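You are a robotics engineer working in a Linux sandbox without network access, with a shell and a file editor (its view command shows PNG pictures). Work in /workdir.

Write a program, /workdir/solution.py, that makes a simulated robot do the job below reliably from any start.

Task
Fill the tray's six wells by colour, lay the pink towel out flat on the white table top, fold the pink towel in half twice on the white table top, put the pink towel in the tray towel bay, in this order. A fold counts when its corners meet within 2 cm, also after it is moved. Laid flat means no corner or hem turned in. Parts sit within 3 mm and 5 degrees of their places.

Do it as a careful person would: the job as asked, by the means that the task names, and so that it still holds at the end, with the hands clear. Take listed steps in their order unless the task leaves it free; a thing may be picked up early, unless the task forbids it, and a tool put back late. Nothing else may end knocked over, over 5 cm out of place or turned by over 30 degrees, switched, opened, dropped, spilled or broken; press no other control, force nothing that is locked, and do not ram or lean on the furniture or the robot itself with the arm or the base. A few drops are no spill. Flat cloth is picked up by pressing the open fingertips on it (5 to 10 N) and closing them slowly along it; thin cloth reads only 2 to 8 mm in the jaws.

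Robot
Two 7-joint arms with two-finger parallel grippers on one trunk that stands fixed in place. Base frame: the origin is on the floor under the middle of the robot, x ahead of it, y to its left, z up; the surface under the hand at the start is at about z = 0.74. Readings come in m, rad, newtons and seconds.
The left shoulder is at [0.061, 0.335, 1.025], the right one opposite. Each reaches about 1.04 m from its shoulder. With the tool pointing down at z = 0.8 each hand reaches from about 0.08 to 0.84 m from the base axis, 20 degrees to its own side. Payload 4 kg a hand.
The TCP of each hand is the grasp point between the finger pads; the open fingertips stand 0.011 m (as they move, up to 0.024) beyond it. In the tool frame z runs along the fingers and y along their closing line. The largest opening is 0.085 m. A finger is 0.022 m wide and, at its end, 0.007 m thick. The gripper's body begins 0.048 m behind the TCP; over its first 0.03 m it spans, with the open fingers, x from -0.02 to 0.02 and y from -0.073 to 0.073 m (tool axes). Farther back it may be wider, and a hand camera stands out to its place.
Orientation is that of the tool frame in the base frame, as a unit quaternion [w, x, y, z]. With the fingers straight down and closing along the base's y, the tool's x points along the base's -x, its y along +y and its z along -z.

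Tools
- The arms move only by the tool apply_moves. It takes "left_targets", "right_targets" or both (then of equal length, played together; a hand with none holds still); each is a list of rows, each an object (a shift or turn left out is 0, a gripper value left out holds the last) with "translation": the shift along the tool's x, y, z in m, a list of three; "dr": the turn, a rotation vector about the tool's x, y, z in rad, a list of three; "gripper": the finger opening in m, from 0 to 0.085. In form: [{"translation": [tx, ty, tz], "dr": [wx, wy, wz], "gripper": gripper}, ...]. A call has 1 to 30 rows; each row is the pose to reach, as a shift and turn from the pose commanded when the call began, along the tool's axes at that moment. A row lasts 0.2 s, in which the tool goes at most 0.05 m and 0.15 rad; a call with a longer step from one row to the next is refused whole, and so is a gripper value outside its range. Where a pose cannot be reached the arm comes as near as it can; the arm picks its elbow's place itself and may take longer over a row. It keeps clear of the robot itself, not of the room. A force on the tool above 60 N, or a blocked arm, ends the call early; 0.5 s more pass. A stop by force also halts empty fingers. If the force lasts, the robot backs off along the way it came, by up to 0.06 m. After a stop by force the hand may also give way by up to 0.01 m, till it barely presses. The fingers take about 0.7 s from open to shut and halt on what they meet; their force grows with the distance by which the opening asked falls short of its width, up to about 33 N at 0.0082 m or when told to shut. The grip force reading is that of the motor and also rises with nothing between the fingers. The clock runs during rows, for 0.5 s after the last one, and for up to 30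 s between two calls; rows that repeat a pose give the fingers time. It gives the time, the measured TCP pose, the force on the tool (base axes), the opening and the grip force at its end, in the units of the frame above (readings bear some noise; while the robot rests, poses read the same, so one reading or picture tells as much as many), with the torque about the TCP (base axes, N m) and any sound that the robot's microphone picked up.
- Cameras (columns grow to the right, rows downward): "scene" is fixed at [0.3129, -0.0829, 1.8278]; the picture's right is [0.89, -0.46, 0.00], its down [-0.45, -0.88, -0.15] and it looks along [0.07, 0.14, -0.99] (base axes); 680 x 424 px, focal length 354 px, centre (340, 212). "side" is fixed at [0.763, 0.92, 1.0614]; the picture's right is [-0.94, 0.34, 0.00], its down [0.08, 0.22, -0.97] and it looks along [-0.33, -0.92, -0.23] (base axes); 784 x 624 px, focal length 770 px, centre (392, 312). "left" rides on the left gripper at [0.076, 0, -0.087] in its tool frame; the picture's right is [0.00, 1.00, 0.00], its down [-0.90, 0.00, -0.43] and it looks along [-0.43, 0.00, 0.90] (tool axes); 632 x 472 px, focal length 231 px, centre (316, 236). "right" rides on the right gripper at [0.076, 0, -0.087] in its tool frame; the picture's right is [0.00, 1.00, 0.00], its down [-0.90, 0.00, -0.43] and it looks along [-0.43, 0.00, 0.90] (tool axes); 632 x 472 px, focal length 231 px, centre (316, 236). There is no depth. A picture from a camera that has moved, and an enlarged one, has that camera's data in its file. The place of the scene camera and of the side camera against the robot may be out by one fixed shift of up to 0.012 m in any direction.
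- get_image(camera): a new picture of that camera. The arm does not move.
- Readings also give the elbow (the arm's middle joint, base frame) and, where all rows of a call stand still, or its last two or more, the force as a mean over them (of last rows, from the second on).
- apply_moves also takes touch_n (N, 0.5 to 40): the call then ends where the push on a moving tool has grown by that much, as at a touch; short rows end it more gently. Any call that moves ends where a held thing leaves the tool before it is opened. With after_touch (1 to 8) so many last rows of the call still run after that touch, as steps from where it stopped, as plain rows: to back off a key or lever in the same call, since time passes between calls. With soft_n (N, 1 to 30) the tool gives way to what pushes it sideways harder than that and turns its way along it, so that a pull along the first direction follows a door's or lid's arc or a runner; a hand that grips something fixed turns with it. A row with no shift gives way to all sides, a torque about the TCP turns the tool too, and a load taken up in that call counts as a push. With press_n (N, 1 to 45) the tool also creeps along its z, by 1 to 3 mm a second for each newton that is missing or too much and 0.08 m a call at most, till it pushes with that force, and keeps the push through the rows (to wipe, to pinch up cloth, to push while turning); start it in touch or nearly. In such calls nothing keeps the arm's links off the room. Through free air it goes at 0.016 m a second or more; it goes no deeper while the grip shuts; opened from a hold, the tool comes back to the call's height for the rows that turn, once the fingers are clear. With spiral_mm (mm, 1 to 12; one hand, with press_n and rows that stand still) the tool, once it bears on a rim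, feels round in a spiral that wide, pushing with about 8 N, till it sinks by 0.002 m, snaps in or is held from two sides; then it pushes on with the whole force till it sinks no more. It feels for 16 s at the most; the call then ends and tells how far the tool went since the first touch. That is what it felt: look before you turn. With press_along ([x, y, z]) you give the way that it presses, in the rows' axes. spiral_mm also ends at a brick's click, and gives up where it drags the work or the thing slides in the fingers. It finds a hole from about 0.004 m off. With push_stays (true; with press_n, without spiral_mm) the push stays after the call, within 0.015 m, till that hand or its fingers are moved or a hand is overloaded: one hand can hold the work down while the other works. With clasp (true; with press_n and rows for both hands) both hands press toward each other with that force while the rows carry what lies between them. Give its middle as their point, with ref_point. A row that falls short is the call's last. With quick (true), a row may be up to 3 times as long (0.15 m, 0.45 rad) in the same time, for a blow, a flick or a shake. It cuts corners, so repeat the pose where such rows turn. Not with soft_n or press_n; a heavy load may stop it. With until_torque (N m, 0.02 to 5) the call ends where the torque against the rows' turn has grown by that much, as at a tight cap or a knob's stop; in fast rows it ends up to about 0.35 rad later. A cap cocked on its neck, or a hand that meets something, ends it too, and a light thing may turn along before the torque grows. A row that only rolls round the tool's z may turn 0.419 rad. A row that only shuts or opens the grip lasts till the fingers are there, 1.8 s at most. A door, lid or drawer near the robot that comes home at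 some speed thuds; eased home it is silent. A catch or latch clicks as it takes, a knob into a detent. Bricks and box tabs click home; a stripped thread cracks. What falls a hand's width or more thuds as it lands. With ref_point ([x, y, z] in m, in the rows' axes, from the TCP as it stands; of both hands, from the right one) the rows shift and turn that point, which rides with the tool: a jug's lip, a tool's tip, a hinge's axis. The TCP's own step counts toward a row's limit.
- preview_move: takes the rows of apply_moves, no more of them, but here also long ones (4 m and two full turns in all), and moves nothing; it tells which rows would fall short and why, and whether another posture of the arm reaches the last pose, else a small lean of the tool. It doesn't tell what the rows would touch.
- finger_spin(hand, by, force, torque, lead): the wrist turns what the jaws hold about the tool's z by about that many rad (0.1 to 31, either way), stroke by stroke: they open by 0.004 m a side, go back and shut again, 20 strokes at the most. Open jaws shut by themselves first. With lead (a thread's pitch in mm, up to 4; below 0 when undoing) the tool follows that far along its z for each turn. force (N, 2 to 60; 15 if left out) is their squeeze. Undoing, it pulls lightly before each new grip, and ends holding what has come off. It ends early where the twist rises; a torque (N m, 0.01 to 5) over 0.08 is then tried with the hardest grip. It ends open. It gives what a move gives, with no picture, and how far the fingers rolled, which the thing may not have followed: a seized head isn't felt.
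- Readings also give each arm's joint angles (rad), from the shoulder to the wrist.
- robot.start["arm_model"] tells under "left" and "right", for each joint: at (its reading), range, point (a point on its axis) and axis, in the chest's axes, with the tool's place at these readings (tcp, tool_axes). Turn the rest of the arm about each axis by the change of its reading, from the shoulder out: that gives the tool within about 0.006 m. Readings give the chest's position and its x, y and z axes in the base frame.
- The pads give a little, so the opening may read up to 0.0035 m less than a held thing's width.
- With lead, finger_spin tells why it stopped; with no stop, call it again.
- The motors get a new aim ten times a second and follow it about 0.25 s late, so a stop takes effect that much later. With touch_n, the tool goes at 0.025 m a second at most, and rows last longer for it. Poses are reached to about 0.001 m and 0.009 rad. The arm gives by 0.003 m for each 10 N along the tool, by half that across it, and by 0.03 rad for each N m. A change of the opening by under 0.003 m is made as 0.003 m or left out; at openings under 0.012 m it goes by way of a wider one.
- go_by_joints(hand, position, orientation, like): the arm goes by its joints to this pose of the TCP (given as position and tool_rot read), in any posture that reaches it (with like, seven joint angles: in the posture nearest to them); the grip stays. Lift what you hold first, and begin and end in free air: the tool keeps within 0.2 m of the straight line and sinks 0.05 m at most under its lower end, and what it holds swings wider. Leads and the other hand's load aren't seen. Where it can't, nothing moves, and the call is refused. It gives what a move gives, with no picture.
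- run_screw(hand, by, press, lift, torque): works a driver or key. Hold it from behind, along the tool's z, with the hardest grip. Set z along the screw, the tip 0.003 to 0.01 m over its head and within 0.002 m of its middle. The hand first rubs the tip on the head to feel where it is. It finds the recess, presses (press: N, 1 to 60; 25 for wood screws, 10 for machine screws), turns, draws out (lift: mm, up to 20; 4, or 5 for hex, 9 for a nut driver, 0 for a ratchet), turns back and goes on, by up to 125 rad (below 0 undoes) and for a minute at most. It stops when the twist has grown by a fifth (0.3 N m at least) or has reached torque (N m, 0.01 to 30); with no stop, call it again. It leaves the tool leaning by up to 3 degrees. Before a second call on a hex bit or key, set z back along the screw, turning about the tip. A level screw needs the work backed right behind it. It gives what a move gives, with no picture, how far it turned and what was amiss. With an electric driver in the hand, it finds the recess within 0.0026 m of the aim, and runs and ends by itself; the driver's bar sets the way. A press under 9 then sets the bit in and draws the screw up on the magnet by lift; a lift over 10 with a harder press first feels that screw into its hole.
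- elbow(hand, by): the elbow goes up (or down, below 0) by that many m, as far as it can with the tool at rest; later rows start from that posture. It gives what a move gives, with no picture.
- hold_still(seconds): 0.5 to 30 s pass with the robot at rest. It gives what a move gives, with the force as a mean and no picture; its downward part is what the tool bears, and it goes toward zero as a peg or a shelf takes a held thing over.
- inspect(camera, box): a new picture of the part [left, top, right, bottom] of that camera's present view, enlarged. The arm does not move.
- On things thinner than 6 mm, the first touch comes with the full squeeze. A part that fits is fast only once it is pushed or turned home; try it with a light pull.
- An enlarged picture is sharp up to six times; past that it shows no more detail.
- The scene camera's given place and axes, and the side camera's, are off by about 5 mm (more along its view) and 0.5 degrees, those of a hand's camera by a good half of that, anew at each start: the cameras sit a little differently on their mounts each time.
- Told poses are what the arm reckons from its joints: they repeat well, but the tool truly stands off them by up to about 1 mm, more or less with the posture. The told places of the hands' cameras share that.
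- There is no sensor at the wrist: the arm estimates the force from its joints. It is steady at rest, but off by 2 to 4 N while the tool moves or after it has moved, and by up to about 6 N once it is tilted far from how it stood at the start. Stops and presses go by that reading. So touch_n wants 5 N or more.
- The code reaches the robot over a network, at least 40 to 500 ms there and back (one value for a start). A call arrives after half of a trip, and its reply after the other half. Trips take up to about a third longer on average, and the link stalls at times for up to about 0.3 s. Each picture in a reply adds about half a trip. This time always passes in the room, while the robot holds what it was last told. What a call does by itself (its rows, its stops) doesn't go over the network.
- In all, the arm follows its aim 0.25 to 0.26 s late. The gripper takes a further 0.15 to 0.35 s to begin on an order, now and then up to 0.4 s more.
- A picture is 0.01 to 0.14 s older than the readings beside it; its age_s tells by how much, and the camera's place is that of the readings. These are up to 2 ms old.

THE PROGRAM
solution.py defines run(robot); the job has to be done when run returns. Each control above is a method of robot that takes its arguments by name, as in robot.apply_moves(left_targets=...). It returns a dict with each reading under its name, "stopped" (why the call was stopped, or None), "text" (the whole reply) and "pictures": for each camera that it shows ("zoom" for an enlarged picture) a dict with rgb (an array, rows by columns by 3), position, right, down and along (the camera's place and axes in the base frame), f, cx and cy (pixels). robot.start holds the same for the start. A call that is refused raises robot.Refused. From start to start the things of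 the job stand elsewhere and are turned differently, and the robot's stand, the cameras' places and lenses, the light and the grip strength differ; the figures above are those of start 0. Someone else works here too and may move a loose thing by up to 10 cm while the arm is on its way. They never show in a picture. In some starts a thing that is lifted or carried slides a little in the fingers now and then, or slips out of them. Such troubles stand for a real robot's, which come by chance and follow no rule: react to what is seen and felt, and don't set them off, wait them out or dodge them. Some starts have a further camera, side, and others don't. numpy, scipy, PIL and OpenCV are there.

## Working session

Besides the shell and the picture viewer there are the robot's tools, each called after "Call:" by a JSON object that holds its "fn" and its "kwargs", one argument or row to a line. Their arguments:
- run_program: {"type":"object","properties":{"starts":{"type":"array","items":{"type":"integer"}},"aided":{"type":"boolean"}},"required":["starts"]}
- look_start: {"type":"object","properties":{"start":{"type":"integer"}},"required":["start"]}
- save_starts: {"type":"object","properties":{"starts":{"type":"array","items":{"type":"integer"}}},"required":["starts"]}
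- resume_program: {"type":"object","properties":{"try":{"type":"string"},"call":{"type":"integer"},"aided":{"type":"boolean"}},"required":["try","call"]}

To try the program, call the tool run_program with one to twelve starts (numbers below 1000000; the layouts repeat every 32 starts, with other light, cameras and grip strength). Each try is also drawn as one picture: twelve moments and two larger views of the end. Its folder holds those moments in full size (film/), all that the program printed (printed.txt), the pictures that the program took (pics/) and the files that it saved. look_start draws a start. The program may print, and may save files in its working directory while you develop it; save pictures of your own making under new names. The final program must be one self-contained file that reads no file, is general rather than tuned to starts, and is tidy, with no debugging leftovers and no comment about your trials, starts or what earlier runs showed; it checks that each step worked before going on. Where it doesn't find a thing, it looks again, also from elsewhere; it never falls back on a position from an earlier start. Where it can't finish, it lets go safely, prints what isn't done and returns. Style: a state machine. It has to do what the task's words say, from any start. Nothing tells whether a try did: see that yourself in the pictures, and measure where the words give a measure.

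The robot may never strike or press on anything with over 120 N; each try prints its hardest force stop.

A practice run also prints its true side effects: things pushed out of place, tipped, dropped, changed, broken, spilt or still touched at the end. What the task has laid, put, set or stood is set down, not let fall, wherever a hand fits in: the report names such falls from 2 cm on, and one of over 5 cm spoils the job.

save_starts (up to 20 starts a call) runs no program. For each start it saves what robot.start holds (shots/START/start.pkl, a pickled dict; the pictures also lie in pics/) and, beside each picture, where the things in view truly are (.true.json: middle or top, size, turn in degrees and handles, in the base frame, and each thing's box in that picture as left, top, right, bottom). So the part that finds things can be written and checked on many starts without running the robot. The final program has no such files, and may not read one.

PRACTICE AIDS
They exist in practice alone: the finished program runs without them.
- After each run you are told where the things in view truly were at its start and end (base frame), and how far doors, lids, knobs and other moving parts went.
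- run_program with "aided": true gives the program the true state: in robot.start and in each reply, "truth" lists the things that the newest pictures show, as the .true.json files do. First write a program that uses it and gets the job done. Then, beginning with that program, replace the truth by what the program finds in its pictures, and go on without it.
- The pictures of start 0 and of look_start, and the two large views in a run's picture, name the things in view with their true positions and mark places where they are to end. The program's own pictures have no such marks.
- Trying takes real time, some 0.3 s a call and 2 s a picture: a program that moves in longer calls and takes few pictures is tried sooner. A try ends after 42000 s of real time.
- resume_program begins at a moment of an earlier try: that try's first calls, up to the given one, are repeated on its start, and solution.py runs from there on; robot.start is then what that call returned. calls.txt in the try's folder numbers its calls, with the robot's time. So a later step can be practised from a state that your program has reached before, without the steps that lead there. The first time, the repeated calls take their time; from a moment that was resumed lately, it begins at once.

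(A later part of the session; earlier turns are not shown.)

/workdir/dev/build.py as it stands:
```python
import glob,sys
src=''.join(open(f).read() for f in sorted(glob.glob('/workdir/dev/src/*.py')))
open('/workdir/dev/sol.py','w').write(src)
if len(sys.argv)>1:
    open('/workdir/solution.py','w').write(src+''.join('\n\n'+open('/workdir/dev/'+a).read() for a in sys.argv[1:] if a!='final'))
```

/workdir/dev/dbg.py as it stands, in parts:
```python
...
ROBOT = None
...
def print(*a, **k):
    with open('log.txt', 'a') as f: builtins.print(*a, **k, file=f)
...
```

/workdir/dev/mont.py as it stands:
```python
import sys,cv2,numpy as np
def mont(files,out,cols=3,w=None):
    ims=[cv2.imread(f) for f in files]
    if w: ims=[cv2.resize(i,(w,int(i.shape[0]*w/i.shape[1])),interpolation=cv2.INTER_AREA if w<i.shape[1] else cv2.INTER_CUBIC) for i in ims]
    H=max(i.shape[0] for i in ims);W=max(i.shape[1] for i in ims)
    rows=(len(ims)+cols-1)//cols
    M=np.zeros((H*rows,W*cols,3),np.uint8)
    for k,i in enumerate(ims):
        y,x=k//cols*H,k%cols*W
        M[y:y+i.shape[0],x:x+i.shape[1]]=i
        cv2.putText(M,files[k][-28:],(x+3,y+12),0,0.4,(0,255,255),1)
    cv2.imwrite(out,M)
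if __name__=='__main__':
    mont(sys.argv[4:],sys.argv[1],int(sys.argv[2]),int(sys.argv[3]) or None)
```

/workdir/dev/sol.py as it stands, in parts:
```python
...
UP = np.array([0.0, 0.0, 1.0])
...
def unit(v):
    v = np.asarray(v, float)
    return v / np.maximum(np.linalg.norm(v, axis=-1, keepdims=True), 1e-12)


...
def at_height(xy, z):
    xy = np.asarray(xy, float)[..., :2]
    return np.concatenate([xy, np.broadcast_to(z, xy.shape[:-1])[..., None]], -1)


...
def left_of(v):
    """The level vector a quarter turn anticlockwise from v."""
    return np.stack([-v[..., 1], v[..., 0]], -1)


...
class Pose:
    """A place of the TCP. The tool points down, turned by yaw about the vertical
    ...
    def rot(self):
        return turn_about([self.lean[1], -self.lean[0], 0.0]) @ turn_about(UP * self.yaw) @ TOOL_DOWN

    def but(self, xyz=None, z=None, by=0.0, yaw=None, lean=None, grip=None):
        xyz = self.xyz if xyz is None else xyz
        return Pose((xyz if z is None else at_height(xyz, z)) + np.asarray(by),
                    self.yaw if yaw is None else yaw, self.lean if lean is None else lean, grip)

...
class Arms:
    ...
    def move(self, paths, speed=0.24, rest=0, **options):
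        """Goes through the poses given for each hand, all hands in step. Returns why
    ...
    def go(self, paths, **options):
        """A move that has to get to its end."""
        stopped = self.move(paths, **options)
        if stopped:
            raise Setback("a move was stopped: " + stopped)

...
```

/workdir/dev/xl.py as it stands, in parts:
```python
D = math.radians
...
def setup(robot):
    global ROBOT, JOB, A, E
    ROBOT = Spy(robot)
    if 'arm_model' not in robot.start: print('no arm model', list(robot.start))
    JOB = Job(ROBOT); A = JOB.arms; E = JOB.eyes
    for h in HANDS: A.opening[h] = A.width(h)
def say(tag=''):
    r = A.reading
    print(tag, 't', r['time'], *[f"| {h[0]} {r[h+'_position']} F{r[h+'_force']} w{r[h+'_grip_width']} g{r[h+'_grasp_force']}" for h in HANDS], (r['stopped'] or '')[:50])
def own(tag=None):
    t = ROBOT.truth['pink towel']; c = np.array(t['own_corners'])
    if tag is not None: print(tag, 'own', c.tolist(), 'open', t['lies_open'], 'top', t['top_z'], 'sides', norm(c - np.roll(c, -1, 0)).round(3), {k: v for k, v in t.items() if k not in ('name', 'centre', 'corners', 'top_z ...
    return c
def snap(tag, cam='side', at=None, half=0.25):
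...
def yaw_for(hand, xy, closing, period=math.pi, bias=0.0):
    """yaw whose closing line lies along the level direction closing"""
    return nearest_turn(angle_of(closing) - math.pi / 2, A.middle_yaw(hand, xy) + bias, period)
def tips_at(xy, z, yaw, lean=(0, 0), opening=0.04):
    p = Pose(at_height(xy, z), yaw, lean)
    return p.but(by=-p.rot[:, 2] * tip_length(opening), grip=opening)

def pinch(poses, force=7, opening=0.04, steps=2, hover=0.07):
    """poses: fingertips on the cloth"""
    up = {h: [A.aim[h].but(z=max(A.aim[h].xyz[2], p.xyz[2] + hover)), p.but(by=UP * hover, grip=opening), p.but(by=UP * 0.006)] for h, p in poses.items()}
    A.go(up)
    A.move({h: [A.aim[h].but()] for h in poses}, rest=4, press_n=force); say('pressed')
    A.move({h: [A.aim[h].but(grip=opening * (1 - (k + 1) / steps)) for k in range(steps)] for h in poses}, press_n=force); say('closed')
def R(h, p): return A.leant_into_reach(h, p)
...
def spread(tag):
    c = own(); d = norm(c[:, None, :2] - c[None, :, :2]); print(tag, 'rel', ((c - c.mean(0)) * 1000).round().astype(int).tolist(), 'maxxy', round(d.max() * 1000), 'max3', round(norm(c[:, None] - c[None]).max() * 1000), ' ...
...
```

```bash
cd /workdir/dev; cat src/40_wells.py src/90_job.py; cat xl.py; cat show.sh
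```

```text
# ------------------------------------------------------------------ filling the wells

PAD_DEPTH = 0.012       # from the fingertips to the middle of the hold
APPROACH_GAP = 0.014    # how much wider than a part the jaws are as they come down
RELEASE_GAP = 0.007
SQUEEZE = 0.004
TILTS = (0.0, -0.15, 0.15, -0.3, 0.3, -0.42)
TRAVEL_HEIGHT = 0.165   # of the TCP over the table; the fingers clear every part


def hold_pose(kind, foot, yaw, tilt):
    """The pose that holds a standing part, tilted about the jaws' closing line."""
    pose = Pose(foot, yaw, tilt * heading(yaw))
    return pose.but(by=UP * kind.grip_at - pose.rot[:, 2] * (tip_length(kind.grip_width) - PAD_DEPTH))


def risk(clearance):
    return 30 * np.exp(-np.minimum(clearance, 0.03) / 0.002)


class Holds:
    """The reachable poses that hold a part at a place, and what each of them risks."""

    def __init__(self, arms, hand, part, gap, others, clutter, any_spin=True):
        kind = part.kind
        middle = arms.middle_yaw(hand, part.foot)
        first, count = (0.0, 24) if any_spin else (angle_of(part.rot[:, 0]), 2)
        yaws = [nearest_turn(first + 2 * math.pi * k / count, middle) for k in range(count)]
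        options = [(tilt, hold_pose(kind, part.foot, yaw, tilt)) for yaw in yaws for tilt in TILTS]
        options = [(tilt, pose) for tilt, pose in options
                   if arms.reaches(hand, pose) and arms.reaches(hand, pose.but(by=UP * 0.06))]
        self.tilts = np.array([tilt for tilt, _ in options])
        self.poses = [pose for _, pose in options]

        def clearances(points):
            points = points[norm((points - part.foot)[:, :2]) < 0.14]
            return np.array([pose.clearance(kind.grip_width + gap, points).min(initial=1.0) for pose in self.poses])
        self.own_cost = (np.abs(self.tilts) + 0.1 * np.array([pose.yaw - middle for pose in self.poses]) ** 2
                         + 0.1 * risk(clearances(clutter)))
        self.risks = {colour: risk(clearances(points)) for colour, points in others.items()}

    def best(self, present, tilt):
        """The cost and the pose of the best hold at a tilt, among the parts that are present."""
        costs = self.own_cost + sum(self.risks[colour] for colour in present if colour in self.risks)
        costs = np.where(self.tilts == tilt, costs, 1e6)
        return (costs.min(), self.poses[costs.argmin()]) if self.poses else (1e6, None)


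class WellFiller:
    """The states that bring the parts to their wells."""

    def __init__(self, arms, eyes):
        self.arms, self.eyes = arms, eyes
        self.hand = "left"
        self.tray = None
        self.loose = {}             # the parts on the table, by colour
        self.seated = {}            # the turn of each part that is in its well
        self.clutter = np.zeros((0, 3))
        self.target = None          # the colour in work
        self.take_at = self.set_at = self.tilt = None
        self.held = None            # the part in the hand, in the tool's frame

    # -- looking

    def in_well(self, colour):
        return Part(KINDS[colour], self.tray.seat(colour), self.seated.get(colour, np.eye(3)))

    def lookouts(self):
        """Views of the table from one place after another."""
        for x, y, lean in ((0.42, 0.22, 0.0), (0.66, 0.25, 0.3), (0.50, 0.45, 0.1), (0.52, 0.0, 0.2)):
            yaw = nearest_turn(math.pi, self.arms.middle_yaw(self.hand, (x, y)))
            pose = Pose((x, y, self.eyes.table_z + 0.33), yaw, (lean, 0.0))
            self.travel(self.arms.leant_into_reach(self.hand, pose))
            yield self.eyes.look(self.hand)

    def travel(self, pose, height=TRAVEL_HEIGHT):
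        """Goes up, across and down to a pose."""
        now = self.arms.aim[self.hand]
        level = self.eyes.table_z + height
        path = [self.arms.leant_into_reach(self.hand, p.but(z=level)) if p.xyz[2] < level else p for p in (now, pose)]
        across = [self.arms.leant_into_reach(self.hand, path[0].towards(path[1], k / 6)) for k in range(1, 6)]
        far = norm(pose.xyz - now.xyz) > 0.1
        self.arms.go({self.hand: [path[0].but(), *(across if far else []), path[1], pose]})

    def places_near(self, middle, reach, step=0.004):
        feet = at_height(grid(middle[:2] - reach, middle[:2] + reach, step).reshape(-1, 2), self.eyes.table_z)
        return feet[~self.tray.covers(feet)]

    def locate_tray(self):
        """Finds the tray, and learns from its rings how the hand's camera sits."""
        views = []
        for view in self.lookouts():
            views.append(view)
            tray = find_tray(views, self.eyes.table_z)
            if tray:
                break
        else:
            raise Setback("the tray is not in sight")
        middle = tray.rings().mean(0)
        views = []
        for turn in (-1.6, 0.0, 1.6):
            pose = Pose(at_height(middle, self.eyes.table_z + TRAVEL_HEIGHT), self.arms.middle_yaw(self.hand, middle) + turn)
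            self.travel(self.arms.leant_into_reach(self.hand, pose.but(by=-0.025 * pose.rot[:, 0])))
            views.append(self.eyes.close_up(self.eyes.look(self.hand), self.hand, tray.rings(), margin=25))
        mount, tray, misfit = calibrate(views, tray)
        if misfit > 0.0003:
            raise Setback("the views of the rings do not agree")
        self.eyes.mount[self.hand], self.tray = mount, tray
        note('mount', mount * 1000, misfit, tray.top, 'cam-tcp', (views[-1].told_place - self.arms.pose(self.hand).xyz - self.arms.pose(self.hand).rot @ [.0763, 0, -.087]) * 1000)
        return "survey"

    def follow_tray(self, views):
        """Brings the tray's place up to date; says whether it was seen."""
        for view in views:
            for guess in (self.tray, find_tray([view], self.eyes.table_z, self.tray.wells)):
                if guess:
                    tray, share = guess.followed(view)
                    if share > 0.5:
                        self.tray = tray
                        return True
        return False

    def survey(self):
        """Finds the parts that are not yet in their wells."""
        views = []
        wanted = [colour for colour in KINDS if colour not in self.seated]
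        for view in self.lookouts():
            views.append(view)
            if len(views) > 1:
                self.follow_tray(views)
                for seen in views:
                    self.hide_wells(seen)
                feet = self.places_near(np.array([0.6, 0.15]), np.array([0.38, 0.45]))
                found = {colour: find_standing(views, KINDS[colour], feet) for colour in wanted}
                self.loose = {colour: part for colour, part in found.items() if part}
                if len(self.loose) == len(wanted):
                    break
        if not self.loose:
            raise Setback("no part is in sight")
        note('found', {c: terr(p) for c, p in self.loose.items()})
        self.map_clutter(views)
        return "choose"

    def map_clutter(self, views):
        """Notes where the towel and the wooden things are, to keep the fingers off them."""
        places = grid((0.2, -0.3), (0.98, 0.6), 0.006).reshape(-1, 2)
        for part in self.loose.values():
            places = places[norm(places - part.foot[:2]) > part.kind.radius + 0.006]
        table_z = self.eyes.table_z
        self.clutter = np.vstack([at_height(places[plan_map(views, colour, places, table_z + seen_at) > 0.7], table_z + top)
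                                  for colour, seen_at, top in (("wood", 0.024, 0.024), ("pink", 0.015, 0.04))])

    # -- planning

    def holds(self, colour):
        """The holds on a part where it stands and in its well."""
        loose = {c: part.surface() for c, part in self.loose.items() if c != colour}
        seats = {c: self.in_well(c).surface() for c in KINDS if c != colour}
        nothing = np.zeros((0, 3))
        part = self.loose[colour]
        return (Holds(self.arms, self.hand, part, APPROACH_GAP, loose,
                      np.vstack([self.clutter, *(seats[c] for c in self.seated)]), not part.kind.has_head),
                Holds(self.arms, self.hand, self.in_well(colour), RELEASE_GAP, seats,
                      np.vstack([nothing, *loose.values()])))

    @staticmethod
    def best_transfer(holds, loose, seated):
        """The cost of the best way to move a part, the poses that take and set it, and their tilt."""
        ways = [(holds[0].best(loose, tilt), holds[1].best(seated, tilt), tilt) for tilt in TILTS]
        take, put, tilt = min(ways, key=lambda way: way[0][0] + way[1][0])
        return take[0] + put[0], take[1], put[1], tilt

    def choose(self):
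        """Picks the part to go on with, from the order that leaves the fingers most room."""
        if len(self.seated) == len(KINDS):
            return "check wells"
        if not self.loose:
            return "survey"
        holds = {colour: self.holds(colour) for colour in self.loose}

        @functools.cache
        def best_order(left):
            if not left:
                return 0.0, None
            seated = set(KINDS) - left - (set(KINDS) - set(self.loose) - set(self.seated))
            return min((self.best_transfer(holds[c], left, seated)[0] + best_order(left - {c})[0]
                        + 0.01 * len(left) * KINDS[c].height, c) for c in left)
        self.target = best_order(frozenset(self.loose))[1]
        self.plan(holds[self.target])
        return "approach"

    def plan(self, holds):
        cost, self.take_at, self.set_at, self.tilt = self.best_transfer(holds, self.loose, self.seated)
        if cost >= 1e6:
            raise Setback(f"the {self.target} part is out of reach")

    # -- moving a part

    def sight_target(self, reach):
        """Finds the target anew, in an enlarged picture. Returns the whole view and how far it has moved."""
        before = self.loose[self.target]
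        whole = self.eyes.look(self.hand)
        self.hide_wells(whole)
        part = find_standing([whole], before.kind, self.places_near(before.foot, reach, 0.003))
        if part is None:
            raise Setback(f"the {self.target} part is no longer where it was")
        view = self.eyes.close_up(whole, self.hand, np.vstack(part.pieces()))
        sight = at_height(unit((part.foot - view.place)[:2]), 0.0)
        part, share = part.best_fitted(view, shifts(LEVEL, 0.005) + turns([UP], 0.3 * part.kind.has_head),
                                       np.outer([0, -0.007, 0.007], sight))
        if share < 0.3:
            raise Setback(f"the {self.target} part's outline is not clear")
        note('sight', self.target, part.foot, share, terr(part))
        self.loose[self.target] = part
        return whole, norm(part.foot - before.foot)

    def approach(self):
        """Goes over the target and takes a closer look at it and at its neighbours."""
        kind = KINDS[self.target]
        height = max(TRAVEL_HEIGHT, kind.height + 0.07)
        over = self.take_at.but(z=self.eyes.table_z + height, grip=kind.grip_width + APPROACH_GAP)
        self.travel(self.arms.leant_into_reach(self.hand, over))
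        whole, moved = self.sight_target(0.13)
        for colour, part in self.loose.items():
            if colour != self.target and norm(part.foot - self.loose[self.target].foot) < 0.16:
                self.loose[colour] = find_standing([whole], part.kind, self.places_near(part.foot, 0.12)) or part
        yaw = self.take_at.yaw
        self.plan(self.holds(self.target))
        return "approach" if moved > 0.03 or abs(self.take_at.yaw - yaw) > 0.8 else "grasp"

    def grasp(self):
        """Comes down round the target, closes on it and notes how it sits in the hand."""
        arms, hand, kind = self.arms, self.hand, KINDS[self.target]
        above = UP * (kind.height - kind.grip_at + PAD_DEPTH + 0.018)
        self.travel(self.take_at.but(by=above), max(TRAVEL_HEIGHT, kind.height + 0.07))
        if self.sight_target(0.03)[1] > 0.008:
            return "approach"
        part = self.loose[self.target]
        yaw = nearest_turn(angle_of(part.rot[:, 0]), self.take_at.yaw, math.pi) if kind.has_head else self.take_at.yaw
        pose = hold_pose(kind, part.foot, yaw, self.tilt)
        arms.go({hand: pose.but(by=above - UP * 0.008)})
        arms.go({hand: pose}, touch_n=7)
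        arms.grip(hand, kind.grip_width - SQUEEZE)
        if not self.has_part():
            raise Setback(f"the jaws missed the {self.target} part")
        pose = arms.pose(hand)
        self.held = Part(kind, (part.foot - pose.xyz) @ pose.rot * [1, 0, 1], pose.rot.T @ part.rot)
        del self.loose[self.target]
        return "carry"

    def has_part(self):
        width = KINDS[self.target].grip_width
        return abs(self.arms.width(self.hand) - width) < 0.003 and self.arms.reading[self.hand + "_grasp_force"] > 6

    def carried(self, pose):
        return Part(self.held.kind, pose.xyz + pose.rot @ self.held.foot, pose.rot @ self.held.rot)

    def upright_at(self, foot):
        """The pose that holds the carried part upright with its foot at a place."""
        axis = self.carried(self.set_at).rot[:, 2]
        rot = turn_about(np.cross(axis, UP)) @ self.set_at.rot
        return Pose.of(foot - rot @ self.held.foot, rot, self.set_at.yaw)

    def headroom(self, start, end):
        """The height over the table at which a carried part's foot clears what is on its way."""
        way = np.linspace(start[:2], end[:2], 20)
        parts = [*self.loose.values(), *map(self.in_well, self.seated)]
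        tops = [p.at(p.kind.height)[2] - self.eyes.table_z for p in parts if norm(way - p.foot[:2]).min() < 0.12]
        return max([0.065, *tops]) + 0.02

    def carry(self):
        """Takes the part to a place just beyond its well, from which the camera sees both apart."""
        part, well = self.carried(self.arms.pose(self.hand)), self.tray.well(self.target)
        beyond = well[:2] + (1.7 * part.kind.radius + 0.003) * heading(self.set_at.yaw)
        pose = self.upright_at(at_height(beyond, self.eyes.table_z + self.headroom(part.foot, well)))
        self.travel(self.arms.leant_into_reach(self.hand, pose), pose.xyz[2] - self.eyes.table_z)
        if self.sight_well() > 0.015:
            seats = {c: self.in_well(c).surface() for c in self.seated}
            holds = Holds(self.arms, self.hand, self.in_well(self.target), RELEASE_GAP, seats, np.zeros((0, 3)))
            self.set_at = holds.best(self.seated, self.tilt)[1] or self.set_at
            return "carry"
        return "insert"

    def sight_well(self):
        """Measures the part in the hand and the tray in one picture. Returns how far the well has moved."""
        if not self.has_part():
            raise Setback(f"the {self.target} part has slipped out")
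        pose, before = self.arms.pose(self.hand), self.tray.well(self.target)
        part = self.carried(pose)
        whole = self.eyes.look(self.hand)
        self.hide_parts(whole, part)
        if not self.follow_tray([whole]):
            raise Setback("the tray is no longer where it was")
        view = self.eyes.close_up(whole, self.hand, np.vstack([*part.pieces(), self.tray.ring(self.target, 0.012)]))
        across, closing, pivot = at_height(heading(pose.yaw), 0.0), pose.rot[:, 1], part.rot[:, 2] * part.kind.grip_at
        freedoms = (shifts([across], 0.003) + shifts([closing], 0.0015) + shifts([UP], 0.0005)
                    + turns([closing], 0.06, pivot) + turns([across], 0.04 if part.kind.has_head else 0.005, pivot))
        fitted, share = part.best_fitted(view, freedoms, np.outer([0, -0.007, 0.007], across))
        note('held', self.target, (fitted.foot - part.foot) * 1000, 'share', share, 'tilt', math.degrees(fitted.tilt), terr(fitted))
        if share > 0.25:
            part = fitted
            self.held = Part(part.kind, (part.foot - pose.xyz) @ pose.rot, pose.rot.T @ part.rot)
        self.hide_parts(view, part)
        tray, share = self.tray.fitted(view, 0.003)
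        if share > 0.4:
            self.tray = tray
        return norm(self.tray.well(self.target) - before)

    def hide_parts(self, view, *more):
        for part in (*map(self.in_well, self.seated), *more):
            view.hide(part.pieces() + part.cap(), 2)

    def hide_wells(self, view):
        view.hide([self.tray.ring(colour, 0.003) for colour in KINDS])
        self.hide_parts(view)

    def insert(self):
        """Lowers the part into its well, feeling for the floor. A touch on the rim tells anew how
        far the foot stands out of the jaws."""
        arms, hand = self.arms, self.hand
        well, seat = self.tray.well(self.target), self.tray.seat(self.target)
        over = self.upright_at(at_height(well, self.carried(arms.aim[hand]).foot[2]))
        arms.go({hand: [arms.leant_into_reach(hand, over), self.upright_at(well + UP * 0.022)]}, speed=0.15, rest=1)
        touched = arms.move({hand: self.upright_at(seat - UP * 0.008)}, touch_n=7)
        if not self.has_part():
            raise Setback(f"the {self.target} part has slipped out")
        pose = arms.pose(hand)
        rise = self.carried(pose).foot[2] - well[2]
        note('rise', rise * 1000, touched and touched[:60], terr(self.carried(pose)))
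        if rise < -0.004:
            return "release"
        self.held.foot += pose.rot.T @ UP * (-0.0005 - rise)
        return "carry"

    def release(self):
        """Lets go of the part, withdraws and looks whether it sits in its well."""
        arms, hand, colour = self.arms, self.hand, self.target
        spin = angle_of(self.carried(arms.pose(hand)).rot[:, 0])
        arms.grip(hand, KINDS[colour].grip_width + RELEASE_GAP)
        self.held = None
        self.seated[colour] = turn_about(UP * spin)
        arms.go({hand: arms.aim[hand].but(by=UP * 0.06)}, speed=0.15)
        if not self.looks_seated(colour, self.eyes.look(hand)):
            del self.seated[colour]
            raise Setback(f"the {colour} part does not sit in its well")
        return "choose"

    def looks_seated(self, colour, whole):
        """Whether what stands out of the well is just where a part on its floor would be."""
        part = self.in_well(colour)
        view = self.eyes.close_up(whole, self.hand, np.vstack(part.pieces()))
        freedoms = shifts(LEVEL, 0.004) + turns([UP], 0.3 * part.kind.has_head)
        fitted, share = part.fitted(view, freedoms, 0.005, above=self.tray.top[2] + 0.012)
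        note('seated', colour, (fitted.foot - part.foot) * 1000, share, terr(part))
        return share > 0.35 and norm(fitted.foot - part.foot) < (0.006 if part.kind.has_head else 0.004)


# ------------------------------------------------------------------ the state machine

class Job:
    def __init__(self, robot):
        self.arms = Arms(robot)
        self.eyes = Eyes(robot, self.arms)
        self.wells = wells = WellFiller(self.arms, self.eyes)
        # state: (what it does, the state that follows a setback, how often it may be entered)
        self.states = {
            "prepare": (self.prepare, "prepare", 2),
            "locate tray": (wells.locate_tray, "locate tray", 4),
            "survey": (wells.survey, "survey", 10),
            "choose": (wells.choose, "survey", 25),
            "approach": (wells.approach, "survey", 30),
            "grasp": (wells.grasp, "let go", 20),
            "carry": (wells.carry, "let go", 20),
            "insert": (wells.insert, "let go", 20),
            "release": (wells.release, "survey", 15),
            "check wells": (lambda: "done", "done", 1),
            "let go": (self.let_go, "survey", 10),
        }

    def prepare(self):
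        """Brings both arms into their easy posture, the right one out of the way."""
        for hand, xy in (("right", (0.40, -0.45)), ("left", (0.45, 0.30))):
            self.arms.swing(hand, Pose(at_height(xy, TABLE_Z + 0.30), self.arms.middle_yaw(hand, xy)))
        return "locate tray"

    def let_go(self):
        arms = self.arms
        arms.grip("left", min(FULL_OPEN, arms.width("left") + 0.01))
        self.wells.held = None
        return "survey"

    def run(self, state="prepare"):
        visits = dict.fromkeys(self.states, 0)
        while state != "done":
            action, after_setback, allowed = self.states[state]
            visits[state] += 1
            if visits[state] > allowed:
                print("given up in", state)
                return
            note('==', state, self.wells.target)
            try:
                state = action()
            except Setback as setback:
                print(f"{state}: {setback}")
                state = after_setback
D = math.radians
NS = 0
def setup(robot):
    global ROBOT, JOB, A, E
    ROBOT = Spy(robot)
    if 'arm_model' not in robot.start: print('no arm model', list(robot.start))
    JOB = Job(ROBOT); A = JOB.arms; E = JOB.eyes
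    for h in HANDS: A.opening[h] = A.width(h)
def say(tag=''):
    r = A.reading
    print(tag, 't', r['time'], *[f"| {h[0]} {r[h+'_position']} F{r[h+'_force']} w{r[h+'_grip_width']} g{r[h+'_grasp_force']}" for h in HANDS], (r['stopped'] or '')[:50])
def own(tag=None):
    t = ROBOT.truth['pink towel']; c = np.array(t['own_corners'])
    if tag is not None: print(tag, 'own', c.tolist(), 'open', t['lies_open'], 'top', t['top_z'], 'sides', norm(c - np.roll(c, -1, 0)).round(3), {k: v for k, v in t.items() if k not in ('name', 'centre', 'corners', 'top_z', 'own_corners', 'lies_open', 'box')})
    return c
def snap(tag, cam='side', at=None, half=0.25):
    global NS
    if cam in ('side', 'scene'):
        if cam not in snap.pics: snap.pics[cam] = ROBOT.get_image(camera=cam)['pictures'][cam]
        pic = snap.pics[cam]
        if at is None: at = own().mean(0)
        d = np.array(at) - pic['position']; z = d @ pic['along']
        u = pic['cx'] + pic['f'] * (d @ pic['right']) / z; v = pic['cy'] + pic['f'] * (d @ pic['down']) / z
        H, W = pic['rgb'].shape[:2]; h = min(H / 2, pic['f'] * half / z); w = h * W / H
        u = np.clip(u, w, W - w); v = np.clip(v, h, H - h)
        pic = ROBOT.inspect(camera=cam, box=[int(u - w), int(v - h), int(u + w), int(v + h)])['pictures']['zoom']
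    else:
        pic = ROBOT.get_image(camera=cam)['pictures'][cam]
    im = np.ascontiguousarray(pic['rgb'][..., ::-1])
    v = View(pic, None)
    for k, q in enumerate(v.project(own(tag))):
        cv2.circle(im, (int(q[0]), int(q[1])), 3, (0, 255, 0), 1); cv2.putText(im, str(k), (int(q[0]) + 5, int(q[1])), 0, .5, (0, 255, 0), 1)
    NS += 1
    cv2.imwrite(f's{NS:02d}_{tag}_{cam}.png', im)
snap.pics = {}
def yaw_for(hand, xy, closing, period=math.pi, bias=0.0):
    """yaw whose closing line lies along the level direction closing"""
    return nearest_turn(angle_of(closing) - math.pi / 2, A.middle_yaw(hand, xy) + bias, period)
def tips_at(xy, z, yaw, lean=(0, 0), opening=0.04):
    p = Pose(at_height(xy, z), yaw, lean)
    return p.but(by=-p.rot[:, 2] * tip_length(opening), grip=opening)

def pinch(poses, force=7, opening=0.04, steps=2, hover=0.07):
    """poses: fingertips on the cloth"""
    up = {h: [A.aim[h].but(z=max(A.aim[h].xyz[2], p.xyz[2] + hover)), p.but(by=UP * hover, grip=opening), p.but(by=UP * 0.006)] for h, p in poses.items()}
    A.go(up)
    A.move({h: [A.aim[h].but()] for h in poses}, rest=4, press_n=force); say('pressed')
    A.move({h: [A.aim[h].but(grip=opening * (1 - (k + 1) / steps)) for k in range(steps)] for h in poses}, press_n=force); say('closed')
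def R(h, p): return A.leant_into_reach(h, p)
def park():
    A.go({h: [A.aim[h].but(by=UP * 0.08), Pose((0.36, y, 1.05), A.aim[h].yaw)] for h, y in (('left', 0.36), ('right', -0.5))})
def spread(tag):
    c = own(); d = norm(c[:, None, :2] - c[None, :, :2]); print(tag, 'rel', ((c - c.mean(0)) * 1000).round().astype(int).tolist(), 'maxxy', round(d.max() * 1000), 'max3', round(norm(c[:, None] - c[None]).max() * 1000), 'top', ROBOT.truth['pink towel']['top_z'])
def gaps(tag):
    c = own(); print(tag, 'gaps', (c[3] - c[0]).round(3), (c[2] - c[1]).round(3), ROBOT.truth['pink towel']['top_z'])
def foldC2(frac=0.072, opening=0.05, off=0.0, lean=58, force=7):
    c = own()
    l, r = (c[3] + c[0])[:2] / 2, (c[2] + c[1])[:2] / 2
    along = unit(l - r); inw = unit(np.array(ROBOT.truth['pink towel']['centre'])[:2] - (l + r) / 2); inw = left_of(along) * np.sign(inw @ left_of(along))
    xy = (l + r) / 2 + frac * inw + off * along
    h = 'right'
    P = tips_at(xy, 0.752, yaw_for(h, xy, along), opening=opening)
    pinch({h: P}, steps=1, opening=opening, force=force); own('pinched')
    snap('pinched', 'side', at_height(xy, 0.76), 0.14)
    def at(d, z, lean): return tips_at(xy + d * along, z, P.yaw, D(lean) * along, 0.01).but()
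    A.go({h: at(0, 0.92, 0)}, rest=2); say('up')
    snap('hang', 'side', at_height(xy, 0.85), 0.16); spread('hang')
    A.go({h: [at(0.09, 0.91, 20), at(0.06, 0.87, 35), at(-0.02, 0.80, 55), at(-0.05, 0.775, lean), at(-0.08, 0.772, lean)]}, speed=0.15); say('over')
    snap('over', 'side', at_height(xy, 0.76), 0.12); spread('held')
    A.move({h: A.aim[h].but(grip=0.03, by=UP * 0.004)}); say('open')
    A.go({h: A.aim[h].but(by=-0.05 * A.aim[h].rot[:, 2])})
    snap('free', 'scene', None, 0.15)
    snap('free', 'side', at_height(xy, 0.76), 0.12); spread('free')
def foldA2(frac=0.072, inside=0.010, opening=0.04, short=0.03, lean=55, force=7, apex=0.10, zend=0.775):
    c = own()
    l, r = (c[3] + c[0])[:2] / 2, (c[2] + c[1])[:2] / 2
    along = unit(l - r); inw = unit(np.array(ROBOT.truth['pink towel']['centre'])[:2] - (l + r) / 2); inw = left_of(along) * np.sign(inw @ left_of(along))
    xy = l + frac * inw - inside * along
    to = r + frac * inw + short * along
    h = 'right'
    P = tips_at(xy, 0.752, yaw_for(h, xy, along), opening=opening)
    pinch({h: P}, steps=1, opening=opening, force=force); own('pinched')
    snap('pinched', 'side', at_height(xy, 0.76), 0.08); snap('pinched', h)
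    def arc(s): return tips_at(xy + (to - xy) * (1 - math.cos(s * math.pi)) / 2, 0.748 + (zend - 0.748) * s + apex * math.sin(s * math.pi), P.yaw, D(lean) * along * np.clip(1.5 * s - 0.3, 0, 1), 0.008).but()
    A.go({h: [arc(k / 12) for k in range(1, 7)]}, speed=0.2); say('up')
    snap('mid', 'side', at_height((l + r) / 2 + frac * inw, 0.80), 0.14); own('mid')
    A.go({h: [arc(k / 12) for k in range(7, 13)]}, speed=0.15); say('over')
    snap('over', 'side', at_height(to + 0.05 * along, 0.76), 0.10); spread('held'); snap('over', h)
    A.move({h: A.aim[h].but(grip=0.03, by=UP * 0.004)}); say('open')
    A.go({h: A.aim[h].but(by=-0.05 * A.aim[h].rot[:, 2])})
    snap('free', 'scene', at_height(to + 0.05 * along, 0.76), 0.12)
    snap('free', 'side', at_height(to + 0.05 * along, 0.76), 0.10); spread('free')
def transfer(xy, closing, h='right', opening=0.05, force=9, lift=0.10, bay=(0.39, 0.225), centre=None):
    xy = np.array(xy); centre = np.array(ROBOT.truth['pink towel']['centre'][:2] if centre is None else centre)
    spread('before')
    P = tips_at(xy, 0.762, yaw_for(h, xy, closing), opening=opening)
    A.go({h: [A.aim[h].but(by=UP * 0.06), P.but(by=UP * 0.08, grip=opening)]})
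    pinch({h: P}, steps=1, opening=opening, force=force)
    snap('pinched', 'side', at_height(centre, 0.76), 0.10); spread('pinched')
    z = A.aim[h].xyz[2]
    A.go({h: A.aim[h].but(by=UP * lift)}, speed=0.15); say('up')
    snap('hang', 'side', at_height(centre, 0.76 + lift * 0.7), 0.12); spread('hang'); snap('hang', h)
    to = np.array(bay) + xy - centre
    A.go({h: A.aim[h].but(xyz=at_height(to, z + lift))}, speed=0.2)
    A.go({h: A.aim[h].but(z=z + 0.008)}, speed=0.1); say('down')
    snap('down', 'side', at_height(bay, 0.76), 0.10); spread('down')
    A.move({h: A.aim[h].but(grip=opening)}, press_n=5); say('open')
    A.go({h: A.aim[h].but(by=UP * 0.08)})
    snap('free', h)
    A.go({h: A.aim[h].but(by=(0.1, -0.25, 0.05))})
    snap('free', 'scene', at_height(bay, 0.76), 0.12)
    snap('free', 'side', at_height(bay, 0.76), 0.10); spread('free')
cd /workdir/runs; d=$(ls -d [0-9]*_start* | sort | tail -1); echo $d $(date +%T); cut -c1-170 $d/log.txt | grep -v "${1:- own }"; tail -1 $d/calls.txt; python3 ../dev/mont.py ../dev/m1.png 4 400 $(ls $d/s*.png | tail -n +${2:-2})
```

```bash
cd /workdir/dev; tail -n 30 e18.py e19.py e20.py; ls ../runs | tail -15; grep -v ' own ' ../runs/022_start18/log.txt | cut -c1-220; grep own ../runs/022_start18/log.txt | cut -c1-260
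```

```text
==> e18.py <==
def run(robot):
    setup(robot)
    snap('flat', 'scene')
    c = own()
    l, r = (c[3] + c[0])[:2] / 2, (c[2] + c[1])[:2] / 2
    along = unit(l - r); inw = -left_of(along)
    xy = {'left': l - 0.04 * along, 'right': r + 0.04 * along}
    P = {h: tips_at(xy[h], 0.746, yaw_for(h, xy[h], inw)) for h in HANDS}
    pinch(P, steps=1); own('pinched')
    def at(h, d, z, lean): return tips_at(xy[h] + d * inw, z, P[h].yaw, D(lean) * inw, 0.005).but()
    A.go({h: [at(h, 0, 0.925, 0), at(h, 0.25, 0.925, 25)] for h in HANDS}, rest=2)
    snap('hang', 'side', (0.72, -0.1, 0.85), 0.16); gaps('hang')
    A.go({h: [at(h, 0.23, 0.88, 35), at(h, 0.14, 0.79, 52), at(h, 0.115, 0.768, 55), at(h, 0.10, 0.765, 55)] for h in HANDS}, speed=0.15); say('over')
    snap('over', 'side', (0.62, -0.05, 0.76), 0.12); gaps('held')
    A.move({h: A.aim[h].but(grip=0.022, by=UP * 0.004) for h in HANDS}); say('open')
    A.go({h: [A.aim[h].but(by=-0.02 * A.aim[h].rot[:, 2]), at(h, 0.06, 0.86, 20)] for h in HANDS})
    A.go({h: Pose((0.40, y, 1.0), A.aim[h].yaw) for h, y in (('left', 0.3), ('right', -0.4))})
    snap('free', 'scene', None, 0.2)
    snap('free', 'side', (0.62, -0.05, 0.76), 0.12); gaps('free'); print('calls', ROBOT.n)
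    foldC2()

==> e19.py <==
def run(robot):
    setup(robot)
    snap('flat', 'scene')
    foldA2(frac=0.05, inside=0.030, opening=0.044, short=0.052)

==> e20.py <==
def run(robot):
    setup(robot)
    snap('flat', 'scene')
    transfer((0.645, -0.21), np.array([0.06, 1.0]))
010_start5
010_start7
011_start18
012_start18
013_start18
014_start18
015_start18
016_start18
017_start18
018_start18
019_start18
020_start18
021_start18
022_start18
023_start18
pressed t 306.6 | l [0.3999, 0.2995, 1.0001] F[0.2, -1.4, -0.4] w0.0224 g0.1 | r [0.6771, 0.0026, 0.7706] F[0.4, -1.4, 3.5] w0.044 g0.1 
closed t 308.9 | l [0.3998, 0.2995, 1.0002] F[0.0, -1.1, -0.4] w0.0224 g0.1 | r [0.6781, 0.0034, 0.7714] F[0.2, -1.8, 6.9] w0.0088 g24.4 
up t 311.2 | l [0.4, 0.2992, 1.0001] F[-0.4, -1.2, -0.5] w0.0224 g0.1 | r [0.6625, -0.1216, 0.8804] F[1.0, 0.2, 0.9] w0.008 g24.3 
over t 313.9 | l [0.4002, 0.2989, 1.0001] F[-0.3, -1.1, -0.5] w0.0224 g0.0 | r [0.6557, -0.2466, 0.7873] F[1.1, 1.2, 0.1] w0.0076 g22.5 
held rel [[-8, 34, 9], [-2, -31, -15], [6, -34, -9], [5, 30, 16]] maxxy 69 max3 72 top 0.806
open t 315.5 | l [0.4002, 0.2991, 1.0] F[-0.3, -1.1, -0.5] w0.0224 g0.2 | r [0.6556, -0.2467, 0.7913] F[0.9, 1.4, -0.5] w0.0304 g0.0 
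free rel [[-10, -2, 9], [1, 12, -5], [9, 9, 1], [-2, -18, -5]] maxxy 30 max3 30 top 0.781
flat own [[0.719, 0.031, 0.746], [0.698, -0.281, 0.745], [0.705, -0.285, 0.753], [0.736, 0.028, 0.753]] open 0.51 top 0.759 sides [0.313 0.011 0.315 0.019] {}
pinched own [[0.717, 0.02, 0.743], [0.705, -0.269, 0.746], [0.712, -0.272, 0.753], [0.73, 0.025, 0.75]] open 0.48 top 0.768 sides [0.289 0.01  0.298 0.016] {}
pinched own [[0.717, 0.02, 0.743], [0.705, -0.269, 0.746], [0.712, -0.272, 0.753], [0.73, 0.025, 0.75]] open 0.48 top 0.768 sides [0.289 0.01  0.298 0.016] {}
pinched own [[0.717, 0.02, 0.743], [0.705, -0.269, 0.746], [0.712, -0.272, 0.753], [0.73, 0.025, 0.75]] open 0.48 top 0.768 sides [0.289 0.01  0.298 0.016] {}
mid own [[0.705, -0.095, 0.844], [0.705, -0.269, 0.746], [0.712, -0.272, 0.753], [0.719, -0.096, 0.851]] open 0.3 top 0.876 sides [0.2   0.01  0.202 0.016] {}
mid own [[0.705, -0.095, 0.844], [0.705, -0.269, 0.746], [0.712, -0.272, 0.753], [0.719, -0.096, 0.851]] open 0.3 top 0.876 sides [0.2   0.01  0.202 0.016] {}
over own [[0.699, -0.204, 0.769], [0.705, -0.269, 0.745], [0.713, -0.272, 0.751], [0.712, -0.209, 0.776]] open 0.24 top 0.806 sides [0.07  0.01  0.068 0.016] {}
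over own [[0.699, -0.204, 0.77], [0.705, -0.269, 0.745], [0.713, -0.272, 0.751], [0.712, -0.209, 0.776]] open 0.24 top 0.806 sides [0.07  0.01  0.068 0.015] {}
free own [[0.694, -0.283, 0.757], [0.705, -0.269, 0.743], [0.713, -0.272, 0.749], [0.702, -0.299, 0.743]] open 0.28 top 0.781 sides [0.023 0.01  0.03  0.023] {}
free own [[0.694, -0.283, 0.757], [0.705, -0.269, 0.743], [0.713, -0.272, 0.749], [0.702, -0.299, 0.743]] open 0.28 top 0.781 sides [0.023 0.01  0.03  0.023] {}
```

```bash
cd /workdir/dev; cat >> xl.py <<'EOF'
def foldA3(frac=0.05, inside=0.03, opening=0.044, lean=55, force=7, apex=0.10, zend=0.775, extra=0.011, snaps=True):
    c = own()
    l, r = (c[3] + c[0])[:2] / 2, (c[2] + c[1])[:2] / 2
    along = unit(l - r); inw = unit(np.array(ROBOT.truth['pink towel']['centre'])[:2] - (l + r) / 2); inw = left_of(along) * np.sign(inw @ left_of(along))
    xy = l + frac * inw - inside * along
    h = 'right'
    P = tips_at(xy, 0.752, yaw_for(h, xy, along), opening=opening)
    pinch({h: P}, steps=1, opening=opening, force=force)
    snap('pinched', 'side', at_height(xy, 0.76), 0.08)
    c = own(); l, r = (c[3] + c[0])[:2] / 2, (c[2] + c[1])[:2] / 2
    to = r + ((xy - l) @ inw) * inw + (inside + opening / 2 + extra) * along
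    def arc(s): return tips_at(xy + (to - xy) * (1 - math.cos(s * math.pi)) / 2, 0.748 + (zend - 0.748) * s + apex * math.sin(s * math.pi), P.yaw, D(lean) * along * np.clip(1.5 * s - 0.3, 0, 1), 0.008).but()
    A.go({h: [arc(k / 12) for k in range(1, 13)]}, speed=0.2); say('over')
    A.move({h: A.aim[h].but(grip=0.03, by=UP * 0.004)}); say('open')
    A.go({h: [A.aim[h].but(by=-0.05 * A.aim[h].rot[:, 2]), tips_at(to - 0.1 * along, 0.92, P.yaw, opening=0.03)]})
    snap('free', 'scene', at_height(to + 0.02 * along, 0.76), 0.12)
    snap('free', 'side', at_height(to + 0.02 * along, 0.76), 0.10); spread('free')
def transferP(xy, inward, h='right', opening=0.05, force=8, length=0.13, bay=(0.39, 0.225), lean=0, centre=None, zend=0.757, press=5, snaps=True):
    """pinch at xy closing along inward (toward the packet's far end), hang, drag-lay along -inward"""
    xy = np.array(xy); inward = unit(np.array(inward)); centre = np.array(ROBOT.truth['pink towel']['centre'][:2] if centre is None else centre)
    spread('before')
    P = tips_at(xy, 0.764, yaw_for(h, xy, inward), opening=opening)
    A.go({h: [A.aim[h].but(by=UP * 0.03), P.but(by=UP * 0.08, grip=opening)]})
    pinch({h: P}, steps=1, opening=opening, force=force)
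    snap('pinched', 'side', at_height(centre, 0.76), 0.10); spread('pinched')
    def at(p, z, ln=0): return R(h, tips_at(p, z, P.yaw, D(ln) * inward, 0.012).but())
    top = 0.745 + length + 0.05
    A.go({h: [at(xy + 0.25 * length * inward, 0.75 + 0.6 * length), at(xy + 0.6 * length * inward, top)]}, speed=0.15, rest=1); say('up')
    snap('hang', 'side', at_height(xy + 0.6 * length * inward, top - 0.06), 0.12); spread('hang')
    to = np.array(bay) + xy - centre
    A.go({h: at(to + 0.8 * length * inward, top)}, speed=0.2, rest=1)
    A.go({h: [at(to + 0.8 * length * inward, 0.748 + length), at(to + 0.55 * length * inward, 0.748 + 0.7 * length, lean * .5), at(to + 0.15 * length * inward, 0.748 + 0.3 * length, lean), at(to, zend, lean)]}, speed=0.12); say('down')
    snap('down', 'side', at_height(bay, 0.76), 0.10); spread('down')
    A.move({h: A.aim[h].but(grip=opening)}, **({'press_n': press} if press else {})); say('open')
    A.go({h: A.aim[h].but(by=UP * 0.08)})
    snap('free', h)
    A.go({h: R(h, A.aim[h].but(by=(0.1, -0.25, 0.05)))})
    snap('free', 'scene', at_height(bay, 0.76), 0.14)
    snap('free', 'side', at_height(bay, 0.76), 0.10); spread('free')
EOF
cat > e21.py <<'EOF'
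def run(robot):
    setup(robot)
    A.go({'left': Pose((0.40, 0.62, 1.05), A.aim['left'].yaw)})
    snap('flat', 'scene')
    foldA3(); print('calls', ROBOT.n)
    c = own(); m = c.mean(0)[:2]
    transferP(m + (-0.05, 0.035), (0.0, 1.0), length=0.115)
EOF
python3 build.py dbg.py xl.py e21.py
```

```text
(no output)
```

Call:
{"fn": "resume_program", "kwargs": {
  "try": "020_start18",
  "call": 221,
  "aided": true
}}

```text
start 18: the program ran to its end; ended at 340 s after 29 calls; force stops 0; side effects: none; picture: runs/024_start18/film.png
truly, at the start (base frame, m): green mask cup middle [0.57, 0.319, 0.763], turned -73.0 degrees; orange scrub pot middle [0.599, 0.221, 0.765], turned -73.0 degrees; blue toner flask middle [0.617, 0.027, 0.783], turned -94.0 degrees; black charcoal tub middle [0.512, 0.017, 0.766], turned 38.0 degrees; red balm stick middle [0.565, 0.097, 0.771], turned 84.0 degrees; purple face roller middle [0.81, 0.39, 0.796], turned 39.0 degrees; pink towel middle [0.79, 0.198, 0.759], its own corners [[0.803, 0.211, 0.743], [0.9, 0.153, 0.748], [0.688, 0.125, 0.743], [0.773, 0.325, 0.744]], 36% lying open; white table top top [0.608, -0.256, 0.74], turned 90.0 degrees; tray towel bay top [0.39, 0.225, 0.745], turned 90.0 degrees; roller holder middle [0.648, 0.393, 0.753], turned -90.0 degrees; facial tray middle [0.39, 0.269, 0.752], turned -90.0 degrees
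truly, at the end (base frame, m): green mask cup middle [0.463, 0.373, 0.768], turned -74.0 degrees; orange scrub pot middle [0.402, 0.392, 0.77], turned -44.0 degrees; blue toner flask middle [0.36, 0.35, 0.788], turned -93.0 degrees; black charcoal tub middle [0.305, 0.366, 0.771], turned 68.0 degrees; red balm stick middle [0.341, 0.398, 0.776], turned 144.0 degrees; purple face roller middle [0.411, 0.344, 0.801], turned 0.0 degrees; pink towel middle [0.392, 0.225, 0.759], its own corners [[0.454, 0.158, 0.769], [0.424, 0.167, 0.751], [0.46, 0.147, 0.748], [0.462, 0.143, 0.753]], 25% lying open; white table top top [0.608, -0.256, 0.74], turned 90.0 degrees; tray towel bay top [0.39, 0.224, 0.745], turned 90.0 degrees; facial tray middle [0.39, 0.268, 0.752], turned -90.0 degrees
```

```bash
bash /workdir/dev/show.sh
```

```text
024_start18 11:19:37
pressed t 308.9 | l [0.401, 0.6196, 1.0514] F[0.2, -0.9, 0.9] w0.0224 g0.1 | r [0.6772, 0.0031, 0.7693] F[-1.0, -2.0, 5.0] w0.044 g0.1 
closed t 311.6 | l [0.401, 0.6196, 1.0514] F[0.3, -0.9, 0.9] w0.0224 g0.1 | r [0.678, 0.0037, 0.7714] F[0.8, -0.1, 7.4] w0.0092 g24.7 
over t 314.9 | l [0.401, 0.6196, 1.0513] F[1.2, -0.5, 0.6] w0.0224 g0.1 | r [0.6643, -0.2254, 0.784] F[1.1, 0.9, -0.6] w0.0076 g22.6 
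open t 316.2 | l [0.4011, 0.6196, 1.0513] F[1.3, -0.6, 0.6] w0.0224 g0.0 | r [0.6638, -0.2249, 0.788] F[1.5, 0.6, -0.8] w0.0304 g0.1 
free rel [[-3, 13, 10], [-6, -2, -8], [2, -5, -3], [6, -7, 3]] maxxy 22 max3 24 top 0.779
calls 13
before rel [[-3, 13, 10], [-6, -2, -8], [2, -5, -3], [6, -7, 3]] maxxy 22 max3 24 top 0.779
pressed t 323.5 | l [0.401, 0.6197, 1.0513] F[0.1, -2.3, -1.5] w0.0224 g0.0 | r [0.6612, -0.2321, 0.7746] F[0.6, -0.5, 4.1] w0.0508 g0.2 
closed t 325.2 | l [0.4009, 0.6198, 1.0513] F[0.1, -2.4, -1.5] w0.0224 g0.0 | r [0.6626, -0.2301, 0.7766] F[0.6, 2.1, 8.2] w0.0176 g23.0 
pinched rel [[-3, 10, 17], [-2, 3, -15], [2, -6, -6], [4, -8, 5]] maxxy 19 max3 33 top 0.781
up t 327.6 | l [0.4011, 0.6197, 1.0514] F[0.3, -1.8, -1.1] w0.0224 g0.0 | r [0.6597, -0.1641, 0.9276] F[2.0, 0.2, -1.6] w0.0144 g23.9 
hang rel [[-4, 10, 20], [-4, 5, -25], [3, -7, -3], [6, -8, 7]] maxxy 20 max3 45 top 0.931
down t 334.5 | l [0.401, 0.6196, 1.0514] F[1.4, -0.6, 0.1] w0.0224 g0.1 | r [0.4084, 0.1838, 0.7868] F[0.3, 1.0, 9.6] w0.0149 g24.8 
down rel [[1, 10, 19], [-18, 5, -19], [9, -4, -7], [7, -10, 6]] maxxy 29 max3 43 top 0.791
open t 336.1 | l [0.4011, 0.6196, 1.0513] F[1.4, -0.7, 0.2] w0.0224 g0.1 | r [0.4076, 0.1818, 0.7836] F[0.3, 0.1, 1.4] w0.0496 g0.0 
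free rel [[4, 4, 14], [-26, 13, -4], [10, -7, -7], [12, -11, -2]] maxxy 45 max3 45 top 0.791
250 340.1 s inspect
```

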